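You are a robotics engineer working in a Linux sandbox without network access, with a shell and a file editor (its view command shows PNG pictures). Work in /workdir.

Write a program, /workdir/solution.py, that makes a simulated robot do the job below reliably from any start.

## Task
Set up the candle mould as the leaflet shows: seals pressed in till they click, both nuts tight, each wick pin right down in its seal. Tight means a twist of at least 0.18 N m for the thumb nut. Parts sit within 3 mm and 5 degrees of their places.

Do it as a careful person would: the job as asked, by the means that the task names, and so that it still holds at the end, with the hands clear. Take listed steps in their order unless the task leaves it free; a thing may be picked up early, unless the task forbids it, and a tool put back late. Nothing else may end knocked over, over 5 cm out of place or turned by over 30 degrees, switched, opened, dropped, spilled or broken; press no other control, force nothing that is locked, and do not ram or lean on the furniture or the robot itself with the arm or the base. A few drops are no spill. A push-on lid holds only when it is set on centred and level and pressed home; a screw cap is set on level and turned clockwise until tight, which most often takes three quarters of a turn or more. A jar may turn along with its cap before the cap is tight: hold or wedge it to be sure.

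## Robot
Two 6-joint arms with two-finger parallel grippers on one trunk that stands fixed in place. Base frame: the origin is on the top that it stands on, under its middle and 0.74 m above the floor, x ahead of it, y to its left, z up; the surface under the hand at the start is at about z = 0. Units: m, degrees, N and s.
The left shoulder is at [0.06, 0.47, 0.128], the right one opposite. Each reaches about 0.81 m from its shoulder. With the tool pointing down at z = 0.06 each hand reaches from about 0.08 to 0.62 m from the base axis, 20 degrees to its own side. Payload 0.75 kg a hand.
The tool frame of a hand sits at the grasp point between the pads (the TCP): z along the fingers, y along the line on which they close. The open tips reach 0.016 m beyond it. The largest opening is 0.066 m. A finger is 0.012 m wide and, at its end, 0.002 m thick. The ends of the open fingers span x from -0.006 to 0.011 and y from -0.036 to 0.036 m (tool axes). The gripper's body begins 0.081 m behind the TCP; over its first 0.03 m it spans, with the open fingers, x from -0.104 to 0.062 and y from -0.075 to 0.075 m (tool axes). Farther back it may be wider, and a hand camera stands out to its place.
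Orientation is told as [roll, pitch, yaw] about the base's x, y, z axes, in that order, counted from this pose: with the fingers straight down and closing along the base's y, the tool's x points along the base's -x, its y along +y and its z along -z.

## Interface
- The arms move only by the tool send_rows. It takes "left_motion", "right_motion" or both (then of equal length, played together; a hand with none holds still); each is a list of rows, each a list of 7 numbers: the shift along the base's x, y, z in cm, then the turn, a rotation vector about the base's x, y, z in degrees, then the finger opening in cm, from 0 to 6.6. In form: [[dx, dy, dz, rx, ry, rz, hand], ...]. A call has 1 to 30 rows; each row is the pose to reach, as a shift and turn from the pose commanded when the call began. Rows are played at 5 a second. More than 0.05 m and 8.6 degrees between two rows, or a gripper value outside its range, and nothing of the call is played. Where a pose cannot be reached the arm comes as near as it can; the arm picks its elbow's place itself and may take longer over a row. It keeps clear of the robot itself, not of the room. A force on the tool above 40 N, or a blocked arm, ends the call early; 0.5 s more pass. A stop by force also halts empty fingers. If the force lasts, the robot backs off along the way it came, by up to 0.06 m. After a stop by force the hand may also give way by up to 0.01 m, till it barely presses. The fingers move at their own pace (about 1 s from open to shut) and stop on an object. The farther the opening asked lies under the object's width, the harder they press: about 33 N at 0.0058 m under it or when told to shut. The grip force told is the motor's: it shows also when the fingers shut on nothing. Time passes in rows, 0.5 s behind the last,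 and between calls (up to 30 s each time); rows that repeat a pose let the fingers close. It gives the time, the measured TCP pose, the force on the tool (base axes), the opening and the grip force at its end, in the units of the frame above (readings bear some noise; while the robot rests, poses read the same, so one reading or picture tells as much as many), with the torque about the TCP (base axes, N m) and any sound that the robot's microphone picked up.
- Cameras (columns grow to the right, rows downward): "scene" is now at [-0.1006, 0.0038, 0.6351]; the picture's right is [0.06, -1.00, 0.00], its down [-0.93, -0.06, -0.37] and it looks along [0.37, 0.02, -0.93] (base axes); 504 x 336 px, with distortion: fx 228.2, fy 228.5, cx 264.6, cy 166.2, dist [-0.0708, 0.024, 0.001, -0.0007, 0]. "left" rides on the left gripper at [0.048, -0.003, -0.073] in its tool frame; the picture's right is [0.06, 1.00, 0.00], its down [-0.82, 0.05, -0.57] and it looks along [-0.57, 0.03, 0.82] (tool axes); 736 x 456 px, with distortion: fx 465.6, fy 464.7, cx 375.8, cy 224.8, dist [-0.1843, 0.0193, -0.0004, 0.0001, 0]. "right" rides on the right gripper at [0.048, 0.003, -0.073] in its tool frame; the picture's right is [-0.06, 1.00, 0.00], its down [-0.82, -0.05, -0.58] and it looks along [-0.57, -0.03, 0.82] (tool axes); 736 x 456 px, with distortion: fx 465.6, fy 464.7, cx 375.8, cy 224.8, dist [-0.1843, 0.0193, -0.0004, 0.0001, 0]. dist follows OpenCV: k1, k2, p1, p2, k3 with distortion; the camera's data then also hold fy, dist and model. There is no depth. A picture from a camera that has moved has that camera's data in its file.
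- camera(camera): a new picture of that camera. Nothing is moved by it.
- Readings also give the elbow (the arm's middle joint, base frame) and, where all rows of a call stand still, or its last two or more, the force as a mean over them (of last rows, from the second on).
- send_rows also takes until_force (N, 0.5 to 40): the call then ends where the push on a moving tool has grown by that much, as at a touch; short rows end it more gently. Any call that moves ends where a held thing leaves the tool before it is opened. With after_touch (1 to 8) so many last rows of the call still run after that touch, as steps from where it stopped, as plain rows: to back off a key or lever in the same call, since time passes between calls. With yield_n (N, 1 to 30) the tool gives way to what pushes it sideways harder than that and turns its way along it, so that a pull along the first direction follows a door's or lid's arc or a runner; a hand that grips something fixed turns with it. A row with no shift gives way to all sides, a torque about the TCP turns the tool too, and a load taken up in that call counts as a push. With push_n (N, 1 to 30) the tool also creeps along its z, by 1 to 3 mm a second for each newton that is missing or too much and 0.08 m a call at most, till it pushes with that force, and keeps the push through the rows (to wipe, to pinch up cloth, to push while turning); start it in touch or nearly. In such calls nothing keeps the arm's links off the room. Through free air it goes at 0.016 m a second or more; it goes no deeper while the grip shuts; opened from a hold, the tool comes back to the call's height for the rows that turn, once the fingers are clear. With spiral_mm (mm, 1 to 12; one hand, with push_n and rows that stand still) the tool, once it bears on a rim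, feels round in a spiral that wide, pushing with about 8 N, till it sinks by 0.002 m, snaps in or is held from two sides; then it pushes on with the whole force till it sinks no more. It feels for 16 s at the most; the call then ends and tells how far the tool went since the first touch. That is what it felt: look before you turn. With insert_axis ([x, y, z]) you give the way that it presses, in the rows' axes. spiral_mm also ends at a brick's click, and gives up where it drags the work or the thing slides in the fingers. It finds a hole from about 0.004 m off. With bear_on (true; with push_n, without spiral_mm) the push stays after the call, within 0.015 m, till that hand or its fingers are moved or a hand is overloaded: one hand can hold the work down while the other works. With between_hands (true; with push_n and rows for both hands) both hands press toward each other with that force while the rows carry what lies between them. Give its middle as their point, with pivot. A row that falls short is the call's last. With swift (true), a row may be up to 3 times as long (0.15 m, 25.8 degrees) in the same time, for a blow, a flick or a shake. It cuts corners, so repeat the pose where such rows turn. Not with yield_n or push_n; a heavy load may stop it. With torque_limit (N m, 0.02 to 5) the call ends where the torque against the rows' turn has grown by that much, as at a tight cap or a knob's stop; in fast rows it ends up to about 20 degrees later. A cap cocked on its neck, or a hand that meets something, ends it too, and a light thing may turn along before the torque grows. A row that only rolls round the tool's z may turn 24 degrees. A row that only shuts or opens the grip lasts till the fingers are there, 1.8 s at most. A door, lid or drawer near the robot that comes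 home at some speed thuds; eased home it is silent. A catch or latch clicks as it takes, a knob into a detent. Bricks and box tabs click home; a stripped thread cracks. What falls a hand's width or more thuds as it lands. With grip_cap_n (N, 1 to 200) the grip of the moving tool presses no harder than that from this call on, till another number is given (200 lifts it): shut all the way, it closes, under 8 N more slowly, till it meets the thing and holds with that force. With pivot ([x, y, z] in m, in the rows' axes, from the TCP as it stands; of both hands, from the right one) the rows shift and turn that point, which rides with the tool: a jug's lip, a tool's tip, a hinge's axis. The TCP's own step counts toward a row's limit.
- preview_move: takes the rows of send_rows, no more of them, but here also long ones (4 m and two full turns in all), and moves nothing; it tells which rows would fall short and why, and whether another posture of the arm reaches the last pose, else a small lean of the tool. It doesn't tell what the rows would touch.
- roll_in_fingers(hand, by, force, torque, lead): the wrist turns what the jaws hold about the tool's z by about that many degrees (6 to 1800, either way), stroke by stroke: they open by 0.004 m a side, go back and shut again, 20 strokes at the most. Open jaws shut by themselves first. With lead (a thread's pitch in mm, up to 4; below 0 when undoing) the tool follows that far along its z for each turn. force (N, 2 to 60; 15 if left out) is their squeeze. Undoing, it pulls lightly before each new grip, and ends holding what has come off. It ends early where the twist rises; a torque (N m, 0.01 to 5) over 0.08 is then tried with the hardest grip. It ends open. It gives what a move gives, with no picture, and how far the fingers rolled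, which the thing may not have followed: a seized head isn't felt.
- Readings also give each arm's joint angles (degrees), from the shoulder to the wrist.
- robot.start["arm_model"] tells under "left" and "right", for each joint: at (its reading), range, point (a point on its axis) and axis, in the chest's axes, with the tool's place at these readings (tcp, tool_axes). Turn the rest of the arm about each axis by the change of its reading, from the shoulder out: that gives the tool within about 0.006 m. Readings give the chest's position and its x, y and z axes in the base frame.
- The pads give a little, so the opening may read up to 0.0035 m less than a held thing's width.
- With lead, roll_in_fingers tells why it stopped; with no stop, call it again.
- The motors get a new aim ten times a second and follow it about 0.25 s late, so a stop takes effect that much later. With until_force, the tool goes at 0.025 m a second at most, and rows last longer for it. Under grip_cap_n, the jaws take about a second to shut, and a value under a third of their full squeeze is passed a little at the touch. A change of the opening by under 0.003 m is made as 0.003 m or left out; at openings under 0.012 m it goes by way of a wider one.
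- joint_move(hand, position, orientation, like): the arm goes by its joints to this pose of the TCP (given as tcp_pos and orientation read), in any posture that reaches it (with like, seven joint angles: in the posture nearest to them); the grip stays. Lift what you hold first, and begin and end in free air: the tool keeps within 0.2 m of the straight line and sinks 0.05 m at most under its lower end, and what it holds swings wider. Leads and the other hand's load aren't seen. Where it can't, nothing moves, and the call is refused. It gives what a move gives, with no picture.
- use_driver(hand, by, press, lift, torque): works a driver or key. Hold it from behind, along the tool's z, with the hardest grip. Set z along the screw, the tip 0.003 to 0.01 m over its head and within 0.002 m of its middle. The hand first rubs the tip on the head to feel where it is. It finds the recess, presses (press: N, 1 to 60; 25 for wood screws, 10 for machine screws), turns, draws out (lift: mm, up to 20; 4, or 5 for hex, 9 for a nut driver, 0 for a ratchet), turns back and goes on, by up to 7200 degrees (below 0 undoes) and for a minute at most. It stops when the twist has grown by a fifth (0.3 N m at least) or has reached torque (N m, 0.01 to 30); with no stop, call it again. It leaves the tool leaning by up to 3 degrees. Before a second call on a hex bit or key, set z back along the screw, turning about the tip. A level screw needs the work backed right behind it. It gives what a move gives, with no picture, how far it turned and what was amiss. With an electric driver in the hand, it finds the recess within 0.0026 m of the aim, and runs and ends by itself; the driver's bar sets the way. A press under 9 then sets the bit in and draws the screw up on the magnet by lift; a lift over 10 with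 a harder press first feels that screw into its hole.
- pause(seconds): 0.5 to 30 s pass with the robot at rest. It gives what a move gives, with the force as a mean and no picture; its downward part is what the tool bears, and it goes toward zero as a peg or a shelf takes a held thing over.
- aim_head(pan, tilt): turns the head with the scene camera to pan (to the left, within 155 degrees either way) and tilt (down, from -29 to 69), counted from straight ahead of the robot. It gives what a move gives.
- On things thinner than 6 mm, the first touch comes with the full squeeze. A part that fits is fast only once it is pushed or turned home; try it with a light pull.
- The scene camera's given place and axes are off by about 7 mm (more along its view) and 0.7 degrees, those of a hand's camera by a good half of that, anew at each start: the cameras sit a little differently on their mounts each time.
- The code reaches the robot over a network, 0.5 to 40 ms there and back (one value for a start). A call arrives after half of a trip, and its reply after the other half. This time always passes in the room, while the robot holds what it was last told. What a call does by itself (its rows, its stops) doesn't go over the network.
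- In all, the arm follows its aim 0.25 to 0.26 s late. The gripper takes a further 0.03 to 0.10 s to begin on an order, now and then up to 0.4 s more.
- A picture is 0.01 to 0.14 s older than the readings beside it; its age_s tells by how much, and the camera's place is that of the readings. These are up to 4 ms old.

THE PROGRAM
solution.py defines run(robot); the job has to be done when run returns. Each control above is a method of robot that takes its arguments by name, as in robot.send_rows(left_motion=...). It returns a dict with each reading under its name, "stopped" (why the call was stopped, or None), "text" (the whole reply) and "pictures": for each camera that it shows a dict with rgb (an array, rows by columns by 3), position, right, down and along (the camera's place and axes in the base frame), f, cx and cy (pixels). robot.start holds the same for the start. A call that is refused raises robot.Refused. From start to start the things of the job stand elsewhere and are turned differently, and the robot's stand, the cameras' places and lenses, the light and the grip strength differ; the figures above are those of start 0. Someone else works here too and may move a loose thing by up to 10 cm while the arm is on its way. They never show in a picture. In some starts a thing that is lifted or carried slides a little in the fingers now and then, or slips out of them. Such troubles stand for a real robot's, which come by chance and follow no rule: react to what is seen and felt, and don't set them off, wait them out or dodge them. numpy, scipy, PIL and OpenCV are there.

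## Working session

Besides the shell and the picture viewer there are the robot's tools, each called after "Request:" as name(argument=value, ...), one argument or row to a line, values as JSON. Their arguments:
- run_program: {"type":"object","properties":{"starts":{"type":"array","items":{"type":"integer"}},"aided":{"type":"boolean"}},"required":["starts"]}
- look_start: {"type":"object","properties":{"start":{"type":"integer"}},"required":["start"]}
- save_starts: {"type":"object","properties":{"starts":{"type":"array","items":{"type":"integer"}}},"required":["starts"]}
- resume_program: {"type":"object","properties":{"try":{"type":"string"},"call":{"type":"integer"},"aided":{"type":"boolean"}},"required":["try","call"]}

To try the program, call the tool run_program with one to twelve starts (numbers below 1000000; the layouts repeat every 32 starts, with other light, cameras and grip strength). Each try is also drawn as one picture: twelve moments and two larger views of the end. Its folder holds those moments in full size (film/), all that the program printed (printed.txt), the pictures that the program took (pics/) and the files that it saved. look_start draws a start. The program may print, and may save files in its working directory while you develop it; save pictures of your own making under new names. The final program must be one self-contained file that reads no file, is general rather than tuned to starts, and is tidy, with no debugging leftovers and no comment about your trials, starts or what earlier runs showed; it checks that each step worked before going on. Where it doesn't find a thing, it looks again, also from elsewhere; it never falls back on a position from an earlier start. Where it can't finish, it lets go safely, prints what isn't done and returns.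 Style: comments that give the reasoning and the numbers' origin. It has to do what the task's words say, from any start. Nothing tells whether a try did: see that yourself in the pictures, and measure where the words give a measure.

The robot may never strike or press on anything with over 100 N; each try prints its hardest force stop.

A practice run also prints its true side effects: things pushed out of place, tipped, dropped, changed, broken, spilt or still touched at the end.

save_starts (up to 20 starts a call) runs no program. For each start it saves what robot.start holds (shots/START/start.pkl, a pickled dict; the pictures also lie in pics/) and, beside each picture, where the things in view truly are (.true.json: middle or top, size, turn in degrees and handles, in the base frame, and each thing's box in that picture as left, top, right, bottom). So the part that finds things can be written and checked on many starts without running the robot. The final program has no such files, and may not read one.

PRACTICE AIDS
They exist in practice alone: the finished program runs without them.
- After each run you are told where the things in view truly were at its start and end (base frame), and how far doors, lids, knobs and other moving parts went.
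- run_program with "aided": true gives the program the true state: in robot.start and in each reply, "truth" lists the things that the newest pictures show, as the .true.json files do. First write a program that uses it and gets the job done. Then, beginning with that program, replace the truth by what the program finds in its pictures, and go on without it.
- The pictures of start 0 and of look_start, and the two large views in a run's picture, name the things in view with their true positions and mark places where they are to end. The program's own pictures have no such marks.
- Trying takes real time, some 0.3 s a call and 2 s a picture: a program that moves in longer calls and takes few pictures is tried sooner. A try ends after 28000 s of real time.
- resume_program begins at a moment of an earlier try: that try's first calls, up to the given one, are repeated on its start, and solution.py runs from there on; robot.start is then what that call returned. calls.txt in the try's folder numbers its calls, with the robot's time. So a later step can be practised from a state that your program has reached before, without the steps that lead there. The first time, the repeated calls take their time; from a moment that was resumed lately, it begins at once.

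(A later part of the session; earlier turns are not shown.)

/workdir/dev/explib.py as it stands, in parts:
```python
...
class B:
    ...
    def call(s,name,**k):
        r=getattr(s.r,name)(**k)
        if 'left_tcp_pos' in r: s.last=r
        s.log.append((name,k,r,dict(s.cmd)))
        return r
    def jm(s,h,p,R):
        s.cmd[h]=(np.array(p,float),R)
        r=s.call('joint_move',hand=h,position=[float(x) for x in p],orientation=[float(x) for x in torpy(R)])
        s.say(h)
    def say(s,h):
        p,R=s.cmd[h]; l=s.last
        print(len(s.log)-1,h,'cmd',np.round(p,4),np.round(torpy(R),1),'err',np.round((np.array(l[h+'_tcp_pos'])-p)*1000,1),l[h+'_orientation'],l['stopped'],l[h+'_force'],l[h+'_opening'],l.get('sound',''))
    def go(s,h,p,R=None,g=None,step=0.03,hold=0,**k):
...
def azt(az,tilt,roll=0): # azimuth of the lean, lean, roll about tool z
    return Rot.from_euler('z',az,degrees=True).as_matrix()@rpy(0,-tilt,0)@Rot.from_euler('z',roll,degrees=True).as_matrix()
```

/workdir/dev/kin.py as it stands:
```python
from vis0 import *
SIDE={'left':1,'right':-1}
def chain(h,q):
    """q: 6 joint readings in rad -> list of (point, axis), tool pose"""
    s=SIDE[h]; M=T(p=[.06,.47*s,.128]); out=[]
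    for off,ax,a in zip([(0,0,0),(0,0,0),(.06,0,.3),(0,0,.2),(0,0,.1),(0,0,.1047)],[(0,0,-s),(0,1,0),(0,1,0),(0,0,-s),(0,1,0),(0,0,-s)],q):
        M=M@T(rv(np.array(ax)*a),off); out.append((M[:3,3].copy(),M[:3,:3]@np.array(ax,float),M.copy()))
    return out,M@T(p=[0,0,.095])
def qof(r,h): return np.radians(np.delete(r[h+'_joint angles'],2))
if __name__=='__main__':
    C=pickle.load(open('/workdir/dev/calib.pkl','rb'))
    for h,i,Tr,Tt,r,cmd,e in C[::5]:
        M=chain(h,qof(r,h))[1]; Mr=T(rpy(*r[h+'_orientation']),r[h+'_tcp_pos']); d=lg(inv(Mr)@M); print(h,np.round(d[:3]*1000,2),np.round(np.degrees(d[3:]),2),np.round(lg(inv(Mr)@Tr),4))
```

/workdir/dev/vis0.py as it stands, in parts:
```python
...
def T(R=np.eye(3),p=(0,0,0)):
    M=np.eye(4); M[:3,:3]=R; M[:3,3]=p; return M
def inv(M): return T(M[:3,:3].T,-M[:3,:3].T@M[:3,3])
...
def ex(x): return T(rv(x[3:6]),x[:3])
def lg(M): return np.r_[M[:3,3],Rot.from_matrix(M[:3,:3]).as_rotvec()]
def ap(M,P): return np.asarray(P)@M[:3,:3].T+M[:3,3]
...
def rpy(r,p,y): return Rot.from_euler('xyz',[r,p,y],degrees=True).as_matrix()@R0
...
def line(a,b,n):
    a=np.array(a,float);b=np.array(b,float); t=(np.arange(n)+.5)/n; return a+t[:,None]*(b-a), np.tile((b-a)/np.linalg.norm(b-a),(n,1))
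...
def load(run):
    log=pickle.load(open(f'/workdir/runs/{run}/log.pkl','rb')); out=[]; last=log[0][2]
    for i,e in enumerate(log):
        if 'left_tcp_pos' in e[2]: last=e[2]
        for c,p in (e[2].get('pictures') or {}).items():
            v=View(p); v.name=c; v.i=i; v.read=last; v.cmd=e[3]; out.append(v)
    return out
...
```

```bash
cd /workdir/dev && cat >> kin.py <<'E'
def jac(h,q):
    J,M=chain(h,q); return np.array([np.r_[np.cross(a,M[:3,3]-p),a] for p,a,_ in J]).T
def ik(h,M,q):
    for _ in range(20):
        C=chain(h,q)[1]; e=np.r_[M[:3,3]-C[:3,3],Rot.from_matrix(M[:3,:3]@C[:3,:3].T).as_rotvec()]
        J=jac(h,q); q=q+np.linalg.solve(J.T@J+1e-8*np.eye(6),J.T@e)
        if abs(e).max()<1e-7: break
    return q
MASS=[(1,.79,(.02,0,.2)),(2,.32,(0,0,.105)),(3,.41,(0,0,.05)),(4,.115,(0,0,.047)),(5,.6,(-.008,0,0.0))]
def grav(h,q):
    J,M=chain(h,q); t=np.zeros(6)
    for k,m,c in MASS:
        P=ap(J[k][2],c)
        for j in range(k+1): t[j]+=J[j][1]@np.cross(P-J[j][0],[0,0,-9.81*m])
    return t
E
sed -i "s/^if __name__=='__main__':/if 0:/" kin.py
cat > fiterr.py <<'E'
from kin import *
np.set_printoptions(linewidth=200,suppress=True,precision=2)
C=pickle.load(open('/workdir/dev/calib.pkl','rb'))
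for h in('left','right'):
    D=[c for c in C if c[0]==h and c[6]<.45]
    Mn=np.mean([lg(inv(T(rpy(*c[4][h+'_orientation']),c[4][h+'_tcp_pos']))@c[2]) for c in D],0); Mn=ex(Mn)
    Q=[ik(h,c[2]@inv(Mn),qof(c[4],h)) for c in D]
    G=[grav(h,q) for q in Q]
    def f(x):
        r=[]
        for c,q,g in zip(D,Q,G):
            M=chain(h,q+x[:6])[1]@Mn@ex(x[6:12]); d=lg(inv(M@T(p=[0,0,.28]))@c[3]@T(p=[0,0,.28])); r+=list(d/[.0005,.0005,.0005,.002,.002,.002])
        return np.r_[r,x[6:9]/.003,x[9:12]/.005]
    r=least_squares(f,np.zeros(12),loss='soft_l1'); x=r.x
    print(h,np.degrees(x[:6]),x[6:9]*1000,np.degrees(x[9:12]),np.sqrt(np.mean(r.fun**2)))
    qp=None
    for c,q,g in zip(D,Q,G):
        qt=ik(h,c[3]@inv(Mn@ex(x[6:12])),q); qc=ik(h,T(c[5][h][1],c[5][h][0]),q)
        print(c[1],'q',np.round(np.degrees(q)),'err',np.degrees(qt-q),'g',g,'cmd-q',np.degrees(qc-q),'dir',None if qp is None else np.sign(q-qp).astype(int)); qp=q
E
python3 fiterr.py
```

```text
left [ 0.13  0.02  0.04 -0.   -0.31  4.76] [-1.44 -0.8  -0.58] [0.44 0.12 0.09] 0.7586426722574149
4 q [66. -1. 98. -0. 72.  6.] err [ 0.25 -0.11  0.31 -0.14 -0.53  4.86] g [0.   4.49 3.58 0.01 0.17 0.  ] cmd-q [ 0.45  0.15 -1.47 -0.09  0.07  0.04] dir None
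6 q [61.  3. 81. -0. 98. -4.] err [ 0.3  -0.05  0.16 -0.1  -0.42  5.04] g [ 0.    4.73  3.45 -0.    0.03  0.  ] cmd-q [ 0.08  0.45 -1.72 -0.03  0.61  0.13] dir [-1  1 -1  1  1 -1]
8 q [ 65.  27.  50.   4. 113.  21.] err [ 0.15 -0.4   0.91 -0.09 -0.92  4.67] g [ 0.    6.78  3.28 -0.03 -0.07  0.  ] cmd-q [ 0.31  0.08 -1.98  0.14  0.87  0.39] dir [ 1  1 -1  1  1  1]
10 q [ 71.  19.  64.   4. 102.  49.] err [ 0.2  -0.21  0.48 -0.06 -0.66  4.72] g [ 0.    6.21  3.39 -0.01 -0.02 -0.  ] cmd-q [ 0.27 -1.5  -0.23 -0.12 -0.11  0.3 ] dir [ 1 -1  1 -1 -1  1]
12 q [ 63.  23.  64.   0.  94. -14.] err [ 0.13  0.01  0.03 -0.01 -0.34  4.72] g [ 0.    6.68  3.46 -0.01  0.03  0.  ] cmd-q [-0.21 -0.41 -0.72 -0.15 -0.35 -0.45] dir [-1  1  1 -1 -1 -1]
14 q [ 58.  12.  76.   2.  89. -22.] err [ 0.19 -0.06  0.12 -0.1  -0.39  4.78] g [ 0.    5.72  3.51 -0.04  0.07  0.  ] cmd-q [-0.1  -1.4   0.42  0.44 -0.85 -0.14] dir [-1 -1  1  1 -1 -1]
16 q [69.  8. 81. -0. 85. 13.] err [ 0.19  0.03 -0.03 -0.04 -0.25  4.85] g [0.   5.39 3.55 0.01 0.11 0.  ] cmd-q [ 0.01 -1.58  0.04 -0.24 -0.32  0.2 ] dir [ 1 -1  1 -1 -1  1]
18 q [66.  6. 89. -1. 82. 11.] err [ 0.2   0.01  0.02 -0.03 -0.3   4.8 ] g [ 0.    5.14  3.49  0.02  0.07 -0.  ] cmd-q [ 0.04 -1.66  0.22 -0.18 -0.4   0.11] dir [-1 -1  1 -1 -1 -1]
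20 q [ 77.  30.  48.   0. 103.  72.] err [ 0.53  0.17 -0.03 -0.45 -0.3   5.14] g [ 0.    7.14  3.36  0.04 -0.   -0.  ] cmd-q [ 0.02 -0.37 -1.01  0.27  0.39  0.09] dir [ 1  1 -1  1  1  1]
22 q [ 65.  28.  58.   1. 102.  11.] err [ 0.08 -0.14  0.42  0.05 -0.66  4.74] g [ 0.    6.99  3.38 -0.   -0.05 -0.  ] cmd-q [-0.19 -1.94  0.59 -0.08 -0.05 -0.4 ] dir [-1 -1  1  1 -1 -1]
24 q [ 63.  24.  59.   4. 107.  17.] err [ 0.04  0.13  0.    0.05 -0.31  4.65] g [ 0.    6.58  3.34 -0.03 -0.07  0.  ] cmd-q [-0.12 -2.39  0.31  0.39  0.16  0.33] dir [-1 -1  1  1  1  1]
26 q [68.  9. 85. -1. 81. 13.] err [ 0.17  0.07 -0.07  0.01 -0.2   4.81] g [0.   5.43 3.53 0.02 0.1  0.  ] cmd-q [ 0.29 -1.94  0.59 -0.23 -0.58  0.12] dir [ 1 -1  1 -1 -1 -1]
30 q [69.  8. 82. -2. 86. 11.] err [ 0.17  0.06 -0.11  0.04 -0.18  4.86] g [ 0.    5.34  3.53  0.03  0.09 -0.  ] cmd-q [ 0.19 -1.51 -0.13 -0.39 -0.13  0.02] dir [ 1 -1 -1 -1  1 -1]
32 q [68.  7. 82. -1. 89. 13.] err [ 0.19 -0.01  0.08 -0.08 -0.35  4.82] g [ 0.    5.21  3.51  0.02  0.07 -0.  ] cmd-q [ 0.09 -1.49 -1.16  0.04  0.32  0.29] dir [-1 -1 -1  1  1  1]
34 q [ 58.   9.  78.  -0.  96. -16.] err [ 0.29  0.02 -0.1  -0.11 -0.11  4.89] g [ 0.    5.32  3.45 -0.01  0.02  0.  ] cmd-q [ 0.01 -0.29 -0.71 -0.24  0.05 -0.19] dir [-1  1 -1  1  1 -1]
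36 q [68.  5. 84. -1. 90. 12.] err [ 0.17  0.18 -0.33  0.04  0.02  4.8 ] g [ 0.    4.97  3.5   0.02  0.06 -0.  ] cmd-q [ 0.25 -1.36 -0.13 -0.29 -0.15  0.18] dir [ 1 -1  1 -1 -1  1]
38 q [ 68.  24.  53.   6. 111.  41.] err [-0.12 -0.05  0.2   0.2  -0.38  4.5 ] g [ 0.    6.59  3.29 -0.04 -0.05 -0.  ] cmd-q [ 0.    0.04 -1.53  0.36  0.53  0.59] dir [-1  1 -1  1  1  1]
40 q [ 61.  25.  55.  -0. 104. -20.] err [ 0.1   0.13 -0.18  0.02 -0.13  4.74] g [ 0.    6.77  3.39 -0.01 -0.    0.  ] cmd-q [-0.01 -0.5  -0.19 -0.16 -0.07 -0.21] dir [-1  1  1 -1 -1 -1]
42 q [ 66.  18.  62.  -0. 105.   4.] err [ 0.04  0.05  0.02  0.06 -0.33  4.71] g [ 0.    6.09  3.38  0.01 -0.   -0.  ] cmd-q [-0.03 -1.74  0.14  0.08  0.2   0.07] dir [ 1 -1  1  1  1  1]
44 q [ 72.  27.  46.   5. 112.  58.] err [-0.2  -0.12  0.19  0.29 -0.35  4.44] g [ 0.    6.83  3.26 -0.01 -0.04 -0.  ] cmd-q [ 0.08 -0.49 -0.71  0.13  0.19  0.22] dir [ 1  1 -1  1  1  1]
46 q [64. 10. 78.  0. 89. -5.] err [ 0.12  0.2  -0.28  0.02 -0.04  4.85] g [ 0.    5.47  3.52 -0.01  0.08  0.  ] cmd-q [-0.39 -1.43 -0.37  0.24 -0.11 -0.43] dir [-1 -1  1 -1 -1 -1]
right [ 0.98  0.27 -0.04 -2.21 -0.57  1.81] [ 4.9   2.03 -2.24] [-0.17 -0.16 -0.14] 0.7189430010191956
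49 q [ 55.  13.  74.  -2. 101. -30.] err [ 1.1   0.52 -0.53 -2.3  -0.15  1.93] g [ 0.    5.64  3.38  0.01 -0.05  0.  ] cmd-q [-0.06 -0.39 -0.6  -0.18  0.15 -0.46] dir None
51 q [66. -3. 93. -0. 90. 20.] err [ 1.16  0.26 -0.06 -2.3  -0.52  2.05] g [0.   4.21 3.49 0.02 0.05 0.  ] cmd-q [ 0.12 -1.59  0.44 -0.25 -0.28  0.23] dir [ 1 -1  1  1 -1  1]
53 q [ 53.  10.  81.   0.  90. -38.] err [ 1.13  0.42 -0.36 -2.39 -0.3   1.96] g [ 0.    5.5   3.47 -0.03  0.03  0.  ] cmd-q [ 0.08 -0.11 -1.08 -0.02  0.43 -0.07] dir [-1  1 -1  1  1 -1]
55 q [ 53.   3.  93.   2.  82. -26.] err [ 1.05  0.52 -0.61 -2.36 -0.08  1.85] g [ 0.    4.76  3.49 -0.05  0.07  0.  ] cmd-q [ 0.11 -1.7   0.32  0.27 -0.19  0.12] dir [-1 -1  1  1 -1  1]
57 q [ 73.  16.  65.   4. 102.  68.] err [ 0.81  0.26  0.03 -2.08 -0.59  1.66] g [ 0.    5.92  3.38 -0.   -0.01 -0.  ] cmd-q [ 0.08 -0.1  -1.    0.12  0.1   0.24] dir [ 1  1 -1  1  1  1]
59 q [ 71. -12. 108.  -5.  78.  31.] err [ 1.27  0.26  0.08 -2.33 -0.67  2.27] g [ 0.    3.34  3.53  0.08  0.11 -0.  ] cmd-q [ 0.01 -0.97  0.25 -0.38 -0.71 -0.15] dir [-1 -1  1 -1 -1 -1]
61 q [71. 22. 63.  3. 99. 69.] err [ 1.01  0.25  0.11 -2.27 -0.65  1.94] g [ 0.    6.49  3.4   0.   -0.02 -0.  ] cmd-q [ 0.09 -0.57 -0.36  0.16 -0.21  0.45] dir [-1  1 -1  1  1  1]
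63 q [64.  4. 86.  0. 94. 15.] err [ 1.1   0.21  0.01 -2.23 -0.6   1.99] g [ 0.    4.81  3.44  0.01 -0.   -0.  ] cmd-q [-0.24 -1.48 -0.1   0.11 -0.02 -0.32] dir [-1 -1  1 -1 -1 -1]
65 q [ 58.  11.  76.  -0.  95. -22.] err [ 0.88  0.43 -0.33 -2.14 -0.33  1.73] g [ 0.    5.57  3.45 -0.02  0.02  0.  ] cmd-q [-0.06 -0.2  -0.94 -0.16  0.05 -0.54] dir [-1  1 -1 -1  1 -1]
67 q [ 64.  16.  72.   1. 101.  15.] err [ 0.94  0.14  0.22 -2.23 -0.76  1.74] g [ 0.    5.94  3.38  0.01 -0.05 -0.  ] cmd-q [ 0.11 -0.25 -0.91  0.38  0.19  0.37] dir [ 1  1 -1  1  1  1]
69 q [66. 19. 69.  7. 98. 53.] err [ 1.01  0.11  0.28 -2.29 -0.83  1.72] g [ 0.    6.23  3.4  -0.04 -0.04 -0.  ] cmd-q [-0.04 -0.14 -1.11  0.2  -0.12  0.29] dir [ 1  1 -1  1 -1  1]
71 q [ 65.  27.  53.   4. 115.  28.] err [ 0.91  0.04  0.41 -2.16 -0.88  1.8 ] g [ 0.    6.75  3.25 -0.02 -0.13 -0.  ] cmd-q [-0.23 -0.25 -1.04 -0.11  0.42 -0.24] dir [-1  1 -1 -1  1 -1]
73 q [ 64.  22.  62.   4. 105.  17.] err [ 0.94  0.08  0.3  -2.22 -0.81  1.76] g [ 0.    6.43  3.36 -0.03 -0.06  0.  ] cmd-q [-0.16 -2.    0.23  0.22 -0.51 -0.11] dir [-1 -1  1  1 -1 -1]
75 q [ 58.  29.  52.  -3. 113. -26.] err [ 0.96  0.24  0.04 -2.14 -0.62  1.88] g [ 0.    6.98  3.27  0.01 -0.13  0.  ] cmd-q [-0.18 -0.44 -0.88 -0.18  0.21 -0.3 ] dir [-1  1 -1 -1  1 -1]
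77 q [62. 15. 74.  1. 98.  6.] err [ 0.89  0.18  0.19 -2.17 -0.81  1.65] g [ 0.    5.91  3.4  -0.01 -0.04  0.  ] cmd-q [ 0.14 -1.79  0.15  0.12 -0.51  0.39] dir [ 1 -1  1  1 -1  1]
79 q [60.  5. 83.  3. 98. 13.] err [ 0.98  0.31 -0.14 -2.24 -0.56  1.75] g [ 0.    4.88  3.41 -0.02 -0.03  0.  ] cmd-q [-0.1  -1.06 -0.73  0.05  0.72  0.25] dir [-1 -1  1  1  1  1]
81 q [ 69. -20. 115.  -3.  74.  23.] err [ 1.38  0.27  0.06 -2.44 -0.68  2.32] g [0.   2.56 3.6  0.05 0.17 0.  ] cmd-q [ 0.09 -0.82 -0.25 -0.17 -0.32  0.12] dir [ 1 -1  1 -1 -1  1]
83 q [ 51. -10. 106.   7.  73. -22.] err [ 1.08  0.05  0.3  -2.33 -0.87  1.89] g [ 0.    3.55  3.58 -0.09  0.16  0.  ] cmd-q [ 0.17 -0.33 -0.73  0.29  0.18  0.11] dir [-1  1 -1  1 -1 -1]
85 q [ 56.   3.  87.   1.  89. -20.] err [ 1.01  0.51 -0.53 -2.19 -0.11  1.8 ] g [ 0.    4.79  3.49 -0.02  0.05  0.  ] cmd-q [ 0.29 -0.24 -1.07 -0.05  0.43  0.01] dir [ 1  1 -1 -1  1  1]
87 q [ 45. -12. 107.   5.  79. -32.] err [ 0.97  0.25 -0.22 -2.23 -0.32  1.77] g [ 0.    3.28  3.54 -0.09  0.11  0.  ] cmd-q [-0.35 -1.44  0.56  0.46 -0.48 -0.53] dir [-1 -1  1  1 -1 -1]
89 q [70.  4. 82. -0. 95. 26.] err [ 0.94  0.32 -0.09 -2.13 -0.51  1.82] g [ 0.    4.84  3.46  0.02  0.03 -0.  ] cmd-q [ 0.17  0.15 -1.33 -0.04  0.17  0.66] dir [ 1  1 -1 -1  1  1]
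91 q [ 68.  16.  69.   3. 100.  29.] err [ 0.91  0.35 -0.14 -2.16 -0.5   1.76] g [ 0.    5.97  3.41 -0.01 -0.01  0.  ] cmd-q [-0.02  0.17 -1.5   0.1   0.25  0.06] dir [-1  1 -1  1  1  1]
```

```bash
cd /workdir && cat > dev/e3.py <<'E'
def exp(b):
    h='left'; p=np.array([0.27,0.1,0.2]); R=azt(-50,15)
    b.jm('right',[0.3,-0.35,0.25],rpy(0,0,0)); b.jm(h,p,R)
    for t in (0.5,1,3): b.call('pause',seconds=t); b.say(h)
    for d in ([0,0,1],[0.6,-0.8,0],[0.8,0.6,0]):
        d=np.array(d)
        for k in list(range(1,11))+list(range(9,-11,-1))+list(range(-9,1)):
            b.go(h,p+d*k*0.002)
        b.call('pause',seconds=2); b.say(h)
    for ax in ([0.8,0.6,0],[0,0,1]):
        for k in list(range(1,7))+list(range(5,-7,-1))+list(range(-5,1)):
            b.go(h,p,Rot.from_rotvec(np.array(ax)*k*0.5,degrees=True).as_matrix()@R)
    for st in (0.04,0.01,0.004):
        for z in (0.06,0):
            b.go(h,p+[0,0,z],R,step=st); b.call('pause',seconds=1); b.say(h)
E
cat dev/explib.py dev/e3.py > solution.py
```

```text
(no output)
```

Request:
run_program(
  starts=[3,36],
)

```text
start 3: the program ran to its end; ended at 160 s after 188 calls; force stops 0; side effects: none; picture: runs/008_start3/film.png
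truly, at the start (base frame, m): small mould tube middle [0.186, -0.037, 0.038], turned 42.0 degrees; medium mould tube middle [0.362, 0.322, 0.038], turned -71.0 degrees; large mould tube middle [0.504, 0.338, 0.038], turned -180.0 degrees; pouring pan middle [0.093, -0.201, 0.011], turned -63.0 degrees; wick bridge middle [0.332, -0.279, 0.008], turned -75.0 degrees; wick pin middle [0.436, 0.284, 0.072], turned -90.0 degrees; wick pin middle [0.436, 0.24, 0.072], turned -90.0 degrees; wick pin middle [0.436, 0.194, 0.072], turned -90.0 degrees; small seal middle [0.366, 0.173, 0.014], turned -88.0 degrees; medium seal middle [0.278, 0.397, 0.014], turned 4.0 degrees; large seal middle [0.257, 0.154, 0.014], turned 137.0 degrees; thumb nut middle [0.432, -0.175, 0.008], turned 72.0 degrees; thumb nut middle [0.407, -0.365, 0.008], turned -162.0 degrees; mould base middle [0.305, -0.03, 0.076], turned -90.0 degrees; mould leaflet middle [0.604, 0.032, 0.133], turned -89.0 degrees
truly, at the end (base frame, m): small mould tube middle [0.186, -0.037, 0.038], turned 42.0 degrees; medium mould tube middle [0.362, 0.322, 0.038], turned -71.0 degrees; large mould tube middle [0.504, 0.338, 0.038], turned -180.0 degrees; pouring pan middle [0.093, -0.201, 0.011], turned -63.0 degrees; wick bridge middle [0.332, -0.279, 0.008], turned -75.0 degrees; wick pin middle [0.436, 0.284, 0.072], turned -90.0 degrees; wick pin middle [0.436, 0.24, 0.072], turned -90.0 degrees; wick pin middle [0.436, 0.194, 0.072], turned -90.0 degrees; small seal middle [0.366, 0.173, 0.014], turned -88.0 degrees; medium seal middle [0.278, 0.397, 0.014], turned 4.0 degrees; large seal middle [0.257, 0.154, 0.014], turned 137.0 degrees; thumb nut middle [0.432, -0.175, 0.008], turned 72.0 degrees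; thumb nut middle [0.407, -0.365, 0.008], turned -162.0 degrees; mould base middle [0.305, -0.03, 0.076], turned -90.0 degrees; grooved post middle [0.255, -0.561, 0.055], turned 90.0 degrees; amber pane middle [0.385, -0.56, 0.044], turned 0.0 degrees
27 0.1  0.2 ] [  0. -15. -52.] err [-1.6  0.6 -7.9] [0.5, -13.8, -52.1] None [-3.0, 4.0, -1.3] 0.066 
169 left cmd [0.27 0.1  0.2 ] [ -0.  -15.  -52.5] err [-1.8 -0.5 -7.6] [0.3, -14.0, -52.6] None [2.7, -6.3, 2.3] 0.066 
170 left cmd [0.27 0.1  0.2 ] [  0. -15. -53.] err [-1.8 -0.4 -7.7] [0.4, -13.9, -53.2] None [0.9, -3.8, 1.2] 0.066 
171 left cmd [0.27 0.1  0.2 ] [ -0.  -15.  -52.5] err [-1.8 -0.3 -7.7] [0.3, -13.9, -53.0] None [-1.2, -0.6, -0.2] 0.066 
172 left cmd [0.27 0.1  0.2 ] [  0. -15. -52.] err [-1.8 -0.3 -7.7] [0.1, -13.9, -52.2] None [1.5, -2.3, 1.2] 0.066 
173 left cmd [0.27 0.1  0.2 ] [  0.  -15.  -51.5] err [-1.8 -0.2 -7.8] [0.0, -13.9, -51.9] None [3.0, -4.5, 2.5] 0.066 
174 left cmd [0.27 0.1  0.2 ] [  0. -15. -51.] err [-1.8 -0.2 -7.8] [-0.1, -13.9, -51.5] None [0.5, -1.5, -0.9] 0.066 
175 left cmd [0.27 0.1  0.2 ] [  0.  -15.  -50.5] err [-1.7 -0.1 -7.8] [-0.2, -13.9, -50.5] None [1.2, -3.1, -0.3] 0.066 
176 left cmd [0.27 0.1  0.2 ] [  0. -15. -50.] err [-0.4  1.5 -7.9] [0.3, -13.9, -50.1] None [-0.1, 1.3, -1.2] 0.066 
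177 left cmd [0.27 0.1  0.26] [  0. -15. -50.] err [  0.3   0.7 -10.1] [0.4, -13.6, -50.2] None [-3.9, 6.4, -5.5] 0.066 
178 left cmd [0.27 0.1  0.26] [  0. -15. -50.] err [ 0.6  0.6 -8. ] [0.4, -13.8, -50.1] None [-4.2, 5.9, -6.7] 0.066 
179 left cmd [0.27 0.1  0.2 ] [  0. -15. -50.] err [-0.7 -1.  -1.7] [0.0, -14.2, -49.9] None [1.8, -1.5, 5.0] 0.066 
180 left cmd [0.27 0.1  0.2 ] [  0. -15. -50.] err [-0.8 -0.6 -2.5] [0.0, -14.2, -49.9] None [3.4, -2.6, 6.0] 0.066 
181 left cmd [0.27 0.1  0.26] [  0. -15. -50.] err [-0.4 -0.3 -9. ] [0.3, -13.8, -50.0] None [-3.3, 7.8, -6.6] 0.066 
182 left cmd [0.27 0.1  0.26] [  0. -15. -50.] err [-0.3 -0.4 -8.6] [0.3, -13.8, -50.0] None [-3.9, 7.3, -6.5] 0.066 
183 left cmd [0.27 0.1  0.2 ] [  0. -15. -50.] err [-0.8 -0.8 -3.2] [0.1, -14.2, -50.1] None [2.1, -3.3, 4.8] 0.066 
184 left cmd [0.27 0.1  0.2 ] [  0. -15. -50.] err [-0.9 -0.7 -3.6] [0.1, -14.1, -50.1] None [1.5, -3.0, 4.1] 0.066 
185 left cmd [0.27 0.1  0.26] [  0. -15. -50.] err [ -1.1   0.5 -11.4] [0.3, -13.5, -49.9] None [-2.8, 5.8, -6.9] 0.066 
186 left cmd [0.27 0.1  0.26] [  0. -15. -50.] err [ -1.1   0.4 -11. ] [0.3, -13.5, -49.9] None [-3.1, 5.0, -5.8] 0.066 
187 left cmd [0.27 0.1  0.2 ] [  0. -15. -50.] err [-1.5  0.6 -5.9] [0.2, -13.9, -50.1] None [2.5, -5.4, 3.4] 0.066 
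188 left cmd [0.27 0.1  0.2 ] [  0. -15. -50.] err [-1.6  0.8 -6.3] [0.2, -13.8, -50.1] None [2.0, -4.7, 4.1] 0.066 
real 206.37322664260864

start 36: the program ran to its end; ended at 160 s after 188 calls; force stops 0; side effects: none; picture: runs/008_start36/film.png
truly, at the start (base frame, m): small mould tube middle [0.503, 0.279, 0.038], turned -111.0 degrees; medium mould tube middle [0.265, 0.148, 0.038], turned 65.0 degrees; large mould tube middle [0.317, 0.404, 0.038], turned -49.0 degrees; pouring pan middle [0.262, -0.337, 0.011], turned -86.0 degrees; wick bridge middle [0.345, -0.31, 0.008], turned -90.0 degrees; wick pin middle [0.436, 0.285, 0.072], turned -90.0 degrees; wick pin middle [0.436, 0.24, 0.072], turned -90.0 degrees; wick pin middle [0.436, 0.195, 0.072], turned -90.0 degrees; small seal middle [0.251, 0.233, 0.014], turned 141.0 degrees; medium seal middle [0.064, 0.255, 0.014], turned 152.0 degrees; large seal middle [0.189, 0.057, 0.014], turned -119.0 degrees; thumb nut middle [0.283, -0.186, 0.008], turned 28.0 degrees; thumb nut middle [0.394, -0.404, 0.008], turned 20.0 degrees; mould base middle [0.305, -0.03, 0.076], turned -90.0 degrees; mould leaflet middle [0.525, -0.053, 0.133], turned -88.0 degrees; grooved post middle [0.255, -0.561, 0.055], turned 90.0 degrees
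truly, at the end (base frame, m): small mould tube middle [0.503, 0.279, 0.038], turned -111.0 degrees; medium mould tube middle [0.265, 0.148, 0.038], turned 65.0 degrees; large mould tube middle [0.317, 0.404, 0.038], turned -49.0 degrees; pouring pan middle [0.262, -0.337, 0.011], turned -86.0 degrees; wick bridge middle [0.345, -0.31, 0.008], turned -90.0 degrees; wick pin middle [0.436, 0.285, 0.072], turned -90.0 degrees; wick pin middle [0.436, 0.24, 0.072], turned -90.0 degrees; wick pin middle [0.436, 0.195, 0.072], turned -90.0 degrees; small seal middle [0.251, 0.233, 0.014], turned 141.0 degrees; medium seal middle [0.064, 0.255, 0.014], turned 152.0 degrees; large seal middle [0.189, 0.057, 0.014], turned -119.0 degrees; thumb nut middle [0.283, -0.186, 0.008], turned 28.0 degrees; thumb nut middle [0.394, -0.404, 0.008], turned 20.0 degrees; mould base middle [0.305, -0.03, 0.076], turned -90.0 degrees; grooved post middle [0.255, -0.561, 0.055], turned 90.0 degrees; amber pane middle [0.385, -0.56, 0.044], turned 0.0 degrees
 -15. -52.] err [-1.7  1.6 -6.5] [0.3, -13.9, -51.9] None [-2.5, 4.1, -0.4] 0.0659 
169 left cmd [0.27 0.1  0.2 ] [ -0.  -15.  -52.5] err [-2.3  1.3 -6.6] [0.1, -13.9, -52.4] None [-3.2, 6.7, -3.4] 0.0659 
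170 left cmd [0.27 0.1  0.2 ] [  0. -15. -53.] err [-2.3  1.3 -6.4] [0.2, -13.9, -53.0] None [-2.5, 3.6, -1.3] 0.0659 
171 left cmd [0.27 0.1  0.2 ] [ -0.  -15.  -52.5] err [-2.   1.4 -6.4] [0.2, -13.9, -52.7] None [-1.5, 3.9, -2.4] 0.0659 
172 left cmd [0.27 0.1  0.2 ] [  0. -15. -52.] err [-1.6  1.3 -6.5] [0.3, -13.9, -52.4] None [-2.3, 3.9, -1.4] 0.0659 
173 left cmd [0.27 0.1  0.2 ] [  0.  -15.  -51.5] err [-1.2  1.4 -6.5] [0.3, -14.0, -51.9] None [-2.1, 3.3, -0.7] 0.0659 
174 left cmd [0.27 0.1  0.2 ] [  0. -15. -51.] err [-0.8  1.8 -6.4] [0.3, -14.0, -51.4] None [0.6, 1.8, 1.4] 0.0659 
175 left cmd [0.27 0.1  0.2 ] [  0.  -15.  -50.5] err [-0.8  1.8 -6.3] [0.2, -14.0, -50.7] None [-2.1, 3.4, -0.9] 0.0659 
176 left cmd [0.27 0.1  0.2 ] [  0. -15. -50.] err [-0.5  1.9 -6.3] [0.2, -14.0, -50.1] None [0.6, -0.3, 2.1] 0.0659 
177 left cmd [0.27 0.1  0.26] [  0. -15. -50.] err [  0.    1.8 -10.9] [0.4, -13.8, -50.1] None [-3.5, 7.8, -6.4] 0.0659 
178 left cmd [0.27 0.1  0.26] [  0. -15. -50.] err [ 0.4  1.6 -9.6] [0.4, -13.9, -50.1] None [-2.9, 7.4, -6.7] 0.0659 
179 left cmd [0.27 0.1  0.2 ] [  0. -15. -50.] err [ 0.4  0.1 -2.5] [0.2, -14.5, -50.3] None [1.2, -1.3, 5.3] 0.0659 
180 left cmd [0.27 0.1  0.2 ] [  0. -15. -50.] err [ 0.4  0.4 -3.4] [0.2, -14.4, -50.2] None [0.3, -0.2, 4.7] 0.0659 
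181 left cmd [0.27 0.1  0.26] [  0. -15. -50.] err [ -0.2   1.6 -10. ] [0.3, -13.8, -49.7] None [-4.0, 8.0, -6.9] 0.0659 
182 left cmd [0.27 0.1  0.26] [  0. -15. -50.] err [ 0.1  1.4 -9.2] [0.3, -13.9, -49.7] None [-3.2, 7.8, -7.2] 0.0659 
183 left cmd [0.27 0.1  0.2 ] [  0. -15. -50.] err [-0.1  0.4 -3.4] [0.1, -14.4, -49.9] None [2.8, -2.4, 4.4] 0.0659 
184 left cmd [0.27 0.1  0.2 ] [  0. -15. -50.] err [-0.3  0.5 -3.8] [0.1, -14.3, -49.9] None [1.5, -2.2, 3.4] 0.0659 
185 left cmd [0.27 0.1  0.26] [  0. -15. -50.] err [ -0.5   1.3 -10.2] [0.3, -13.8, -49.9] None [-4.3, 7.3, -8.0] 0.0659 
186 left cmd [0.27 0.1  0.26] [  0. -15. -50.] err [-0.4  1.2 -9.8] [0.3, -13.8, -49.9] None [-3.6, 6.2, -5.7] 0.0659 
187 left cmd [0.27 0.1  0.2 ] [  0. -15. -50.] err [-0.2  0.1 -3.5] [0.1, -14.4, -50.0] None [1.8, -2.9, 5.4] 0.0659 
188 left cmd [0.27 0.1  0.2 ] [  0. -15. -50.] err [-0.3  0.2 -3.9] [0.1, -14.3, -50.0] None [1.8, -1.6, 4.4] 0.0659 
real 201.38354396820068
```

```bash
cd /workdir/dev; pip list 2>/dev/null | head -20; python3 -c "import matplotlib" ; cat > plot.py <<'E'
import numpy as np, cv2
def plot(panels,out,w=1500,h=170):
    ims=[]
    for title,series in panels:
        im=np.full((h,w,3),255,np.uint8); lo=min(np.min(s) for s in series); hi=max(np.max(s) for s in series)+1e-9
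        n=max(len(s) for s in series)
        if lo<0<hi: y=int(h-8-(0-lo)/(hi-lo)*(h-24)); cv2.line(im,(0,y),(w,y),(200,200,200),1)
        for s,c in zip(series,[(255,0,0),(0,0,255),(0,150,0),(0,150,200),(200,0,200)]):
            P=np.c_[20+np.arange(len(s))*(w-40)/n,h-8-(np.array(s)-lo)/(hi-lo)*(h-24)].astype(np.int32); cv2.polylines(im,[P],False,c,1,cv2.LINE_AA)
            for p in P: cv2.circle(im,tuple(p),2,c,-1)
        cv2.putText(im,f'{title} [{lo:.2f},{hi:.2f}]',(4,12),0,0.45,(0,0,0),1); cv2.line(im,(0,h-1),(w,h-1),(0,0,0),1); ims.append(im)
    cv2.imwrite(out,np.vstack(ims))
E
cat > fric.py <<'E'
from kin import *
from plot import plot
import sys
h='left'; pan=[]
log=pickle.load(open(f'/workdir/runs/008_start3/log.pkl','rb'))[2:]
Q=[];C=[]
for n,k,r,cmd in log:
    q=ik(h,T(rpy(*r[h+'_orientation']),r[h+'_tcp_pos']),qof(r,h)); Q.append(qof(r,h)); C.append(ik(h,T(cmd[h][1],cmd[h][0]),q))
Q=np.degrees(Q);C=np.degrees(C)
for j in range(6):
    pan.append((f'j{j} cmd(blue) q(red) cmd-q(green)',[C[:-12,j]-C[0,j],Q[:-12,j]-C[0,j],(C-Q)[:-12,j]]))
plot(pan,'/workdir/v/a.png',h=220)
for n,k,r,cmd in log[:5]: print(n,r['time'],r[h+'_tcp_pos'],r[h+'_force'])
E
python3 fric.py
```

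```text
joint_move 2.9 [0.2711, 0.1002, 0.1887] [6.6, -11.8, 2.8]
pause 3.9 [0.2711, 0.1002, 0.1886] [6.4, -11.1, 2.9]
pause 5.4 [0.271, 0.1003, 0.1886] [5.5, -10.3, 2.5]
pause 8.9 [0.2708, 0.1005, 0.1887] [4.4, -8.6, 2.1]
send_rows 9.6 [0.2707, 0.1005, 0.1888] [3.8, -8.4, -1.2]Traceback (most recent call last):
  File "<string>", line 1, in <module>
    import matplotlib
ModuleNotFoundError: No module named 'matplotlib'
```

View /workdir/v/a.png

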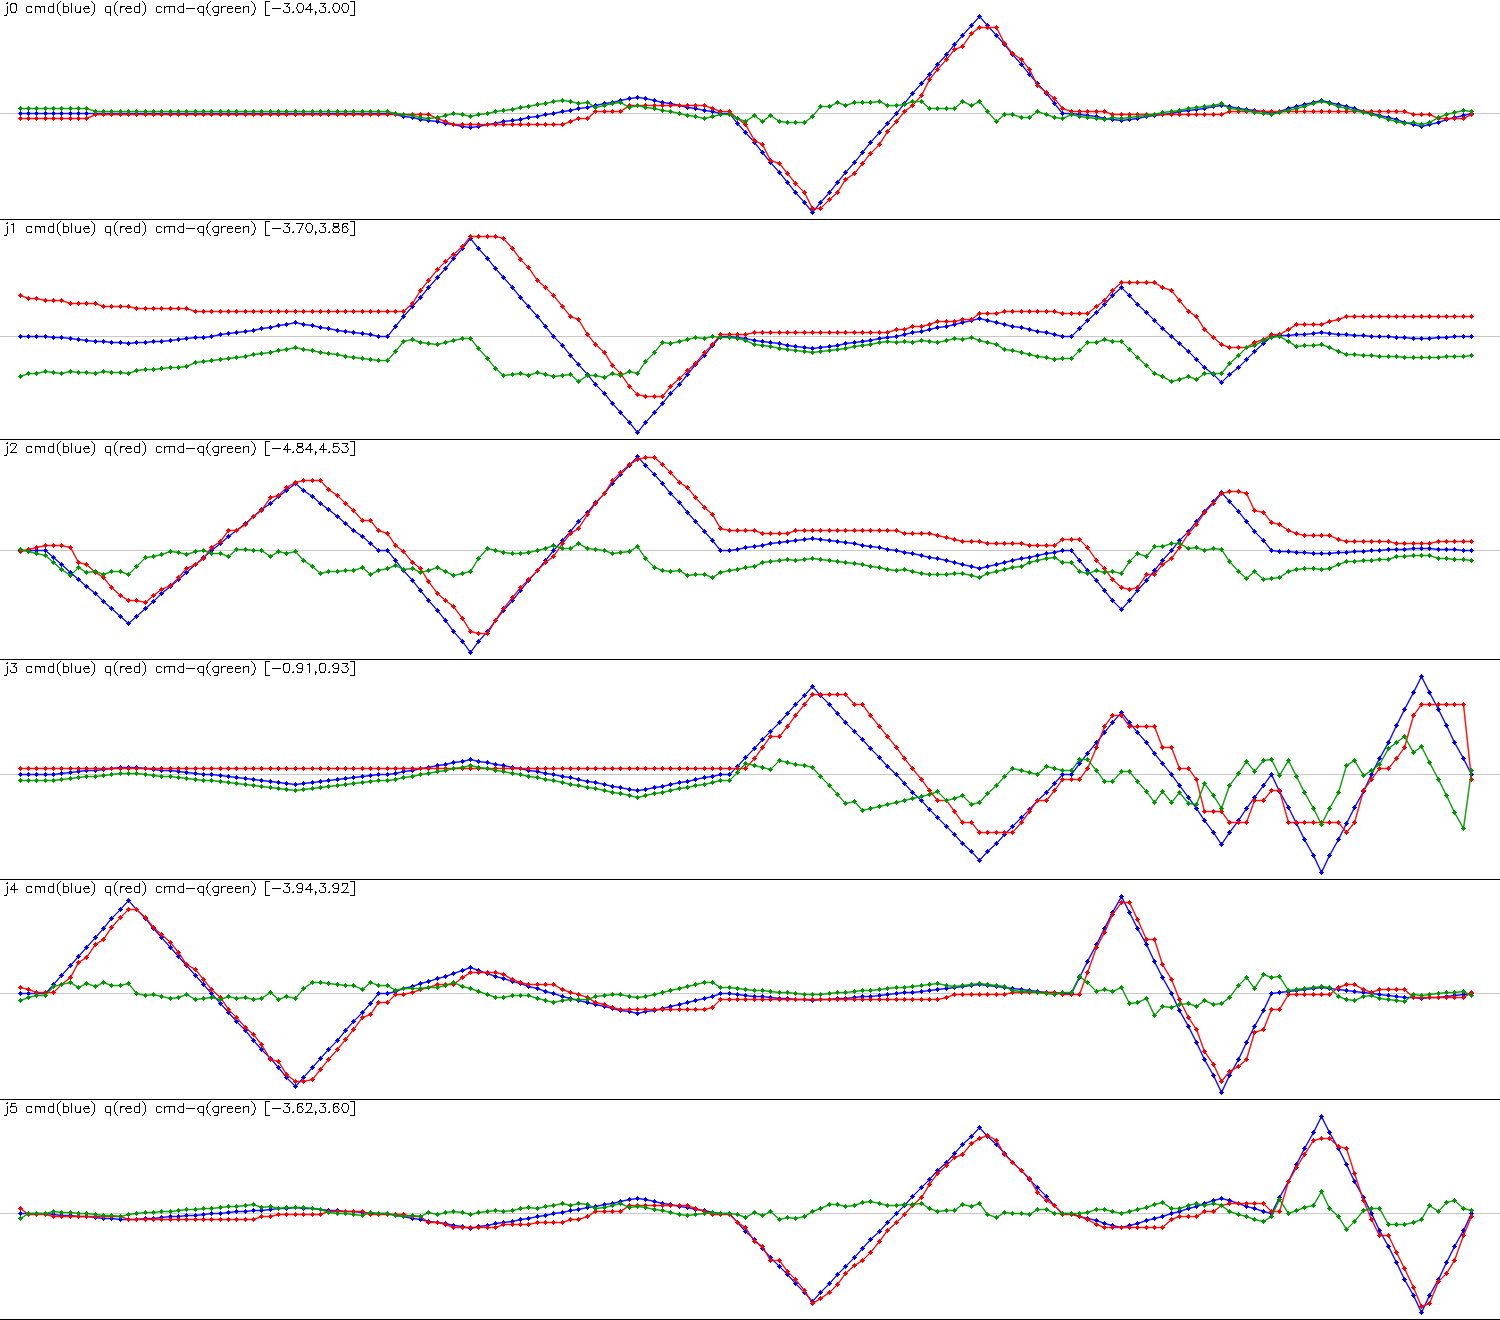

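```bash
cd /workdir/dev && cat > fric2.py <<'E'
from kin import *
from plot import plot
np.set_printoptions(linewidth=200,suppress=True,precision=2)
h='left'; pan=[]
def qfine(r,h):
    q0=qof(r,h); M=T(rpy(*r[h+'_orientation']),r[h+'_tcp_pos']); C=chain(h,q0)[1]
    e=np.r_[M[:3,3]-C[:3,3],Rot.from_matrix(M[:3,:3]@C[:3,:3].T).as_rotvec()]; J=jac(h,q0); w=np.r_[[1/1e-4]*3,[1/np.radians(.1)]*3]
    return q0+np.linalg.lstsq(np.vstack([J*w[:,None],np.eye(6)/np.radians(.1)]),np.r_[e*w,np.zeros(6)],rcond=None)[0]
log=pickle.load(open(f'/workdir/runs/008_start3/log.pkl','rb'))[2:]
Q=[];C=[];F=[];G=[]
for n,k,r,cmd in log:
    q=qfine(r,h); Q.append(q); C.append(ik(h,T(cmd[h][1],cmd[h][0]),q)); F.append(-jac(h,q).T@np.r_[r[h+'_force'],r[h+'_torque']]); G.append(grav(h,q))
Q=np.degrees(Q);C=np.degrees(C);F=np.array(F);G=np.array(G)
for j in range(6):
    A=np.c_[(C-Q)[:,j],np.ones(len(Q))]; c=np.linalg.lstsq(A,F[:,j],rcond=None)[0]; print(j,c,np.std(A@c-F[:,j]),G[:,j].mean())
    pan.append((f'j{j} cmd-q(blue) torque(red) dq(green)',[(C-Q)[:,j],F[:,j]/max(abs(c[0]),.3)*np.sign(c[0])-c[1]/c[0],np.clip(np.r_[0,np.diff(Q[:,j])],-.6,.6)]))
plot(pan,'/workdir/v/a.png',h=220)
E
python3 fric2.py
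```

```text
0 [ 0.57 -0.01] 0.24183816854332377 0.0
1 [-0.25 -0.56] 0.9421190048019163 5.00612055668637
2 [5.43 2.94] 1.430909394821448 3.611606150547022
3 [0.09 0.01] 0.11553254363565181 0.043819836303384645
4 [-3.43  0.08] 1.265662856115011 0.19922917056545447
5 [-0.03 -0.  ] 0.02887444234445194 -0.00018055011051554197
```

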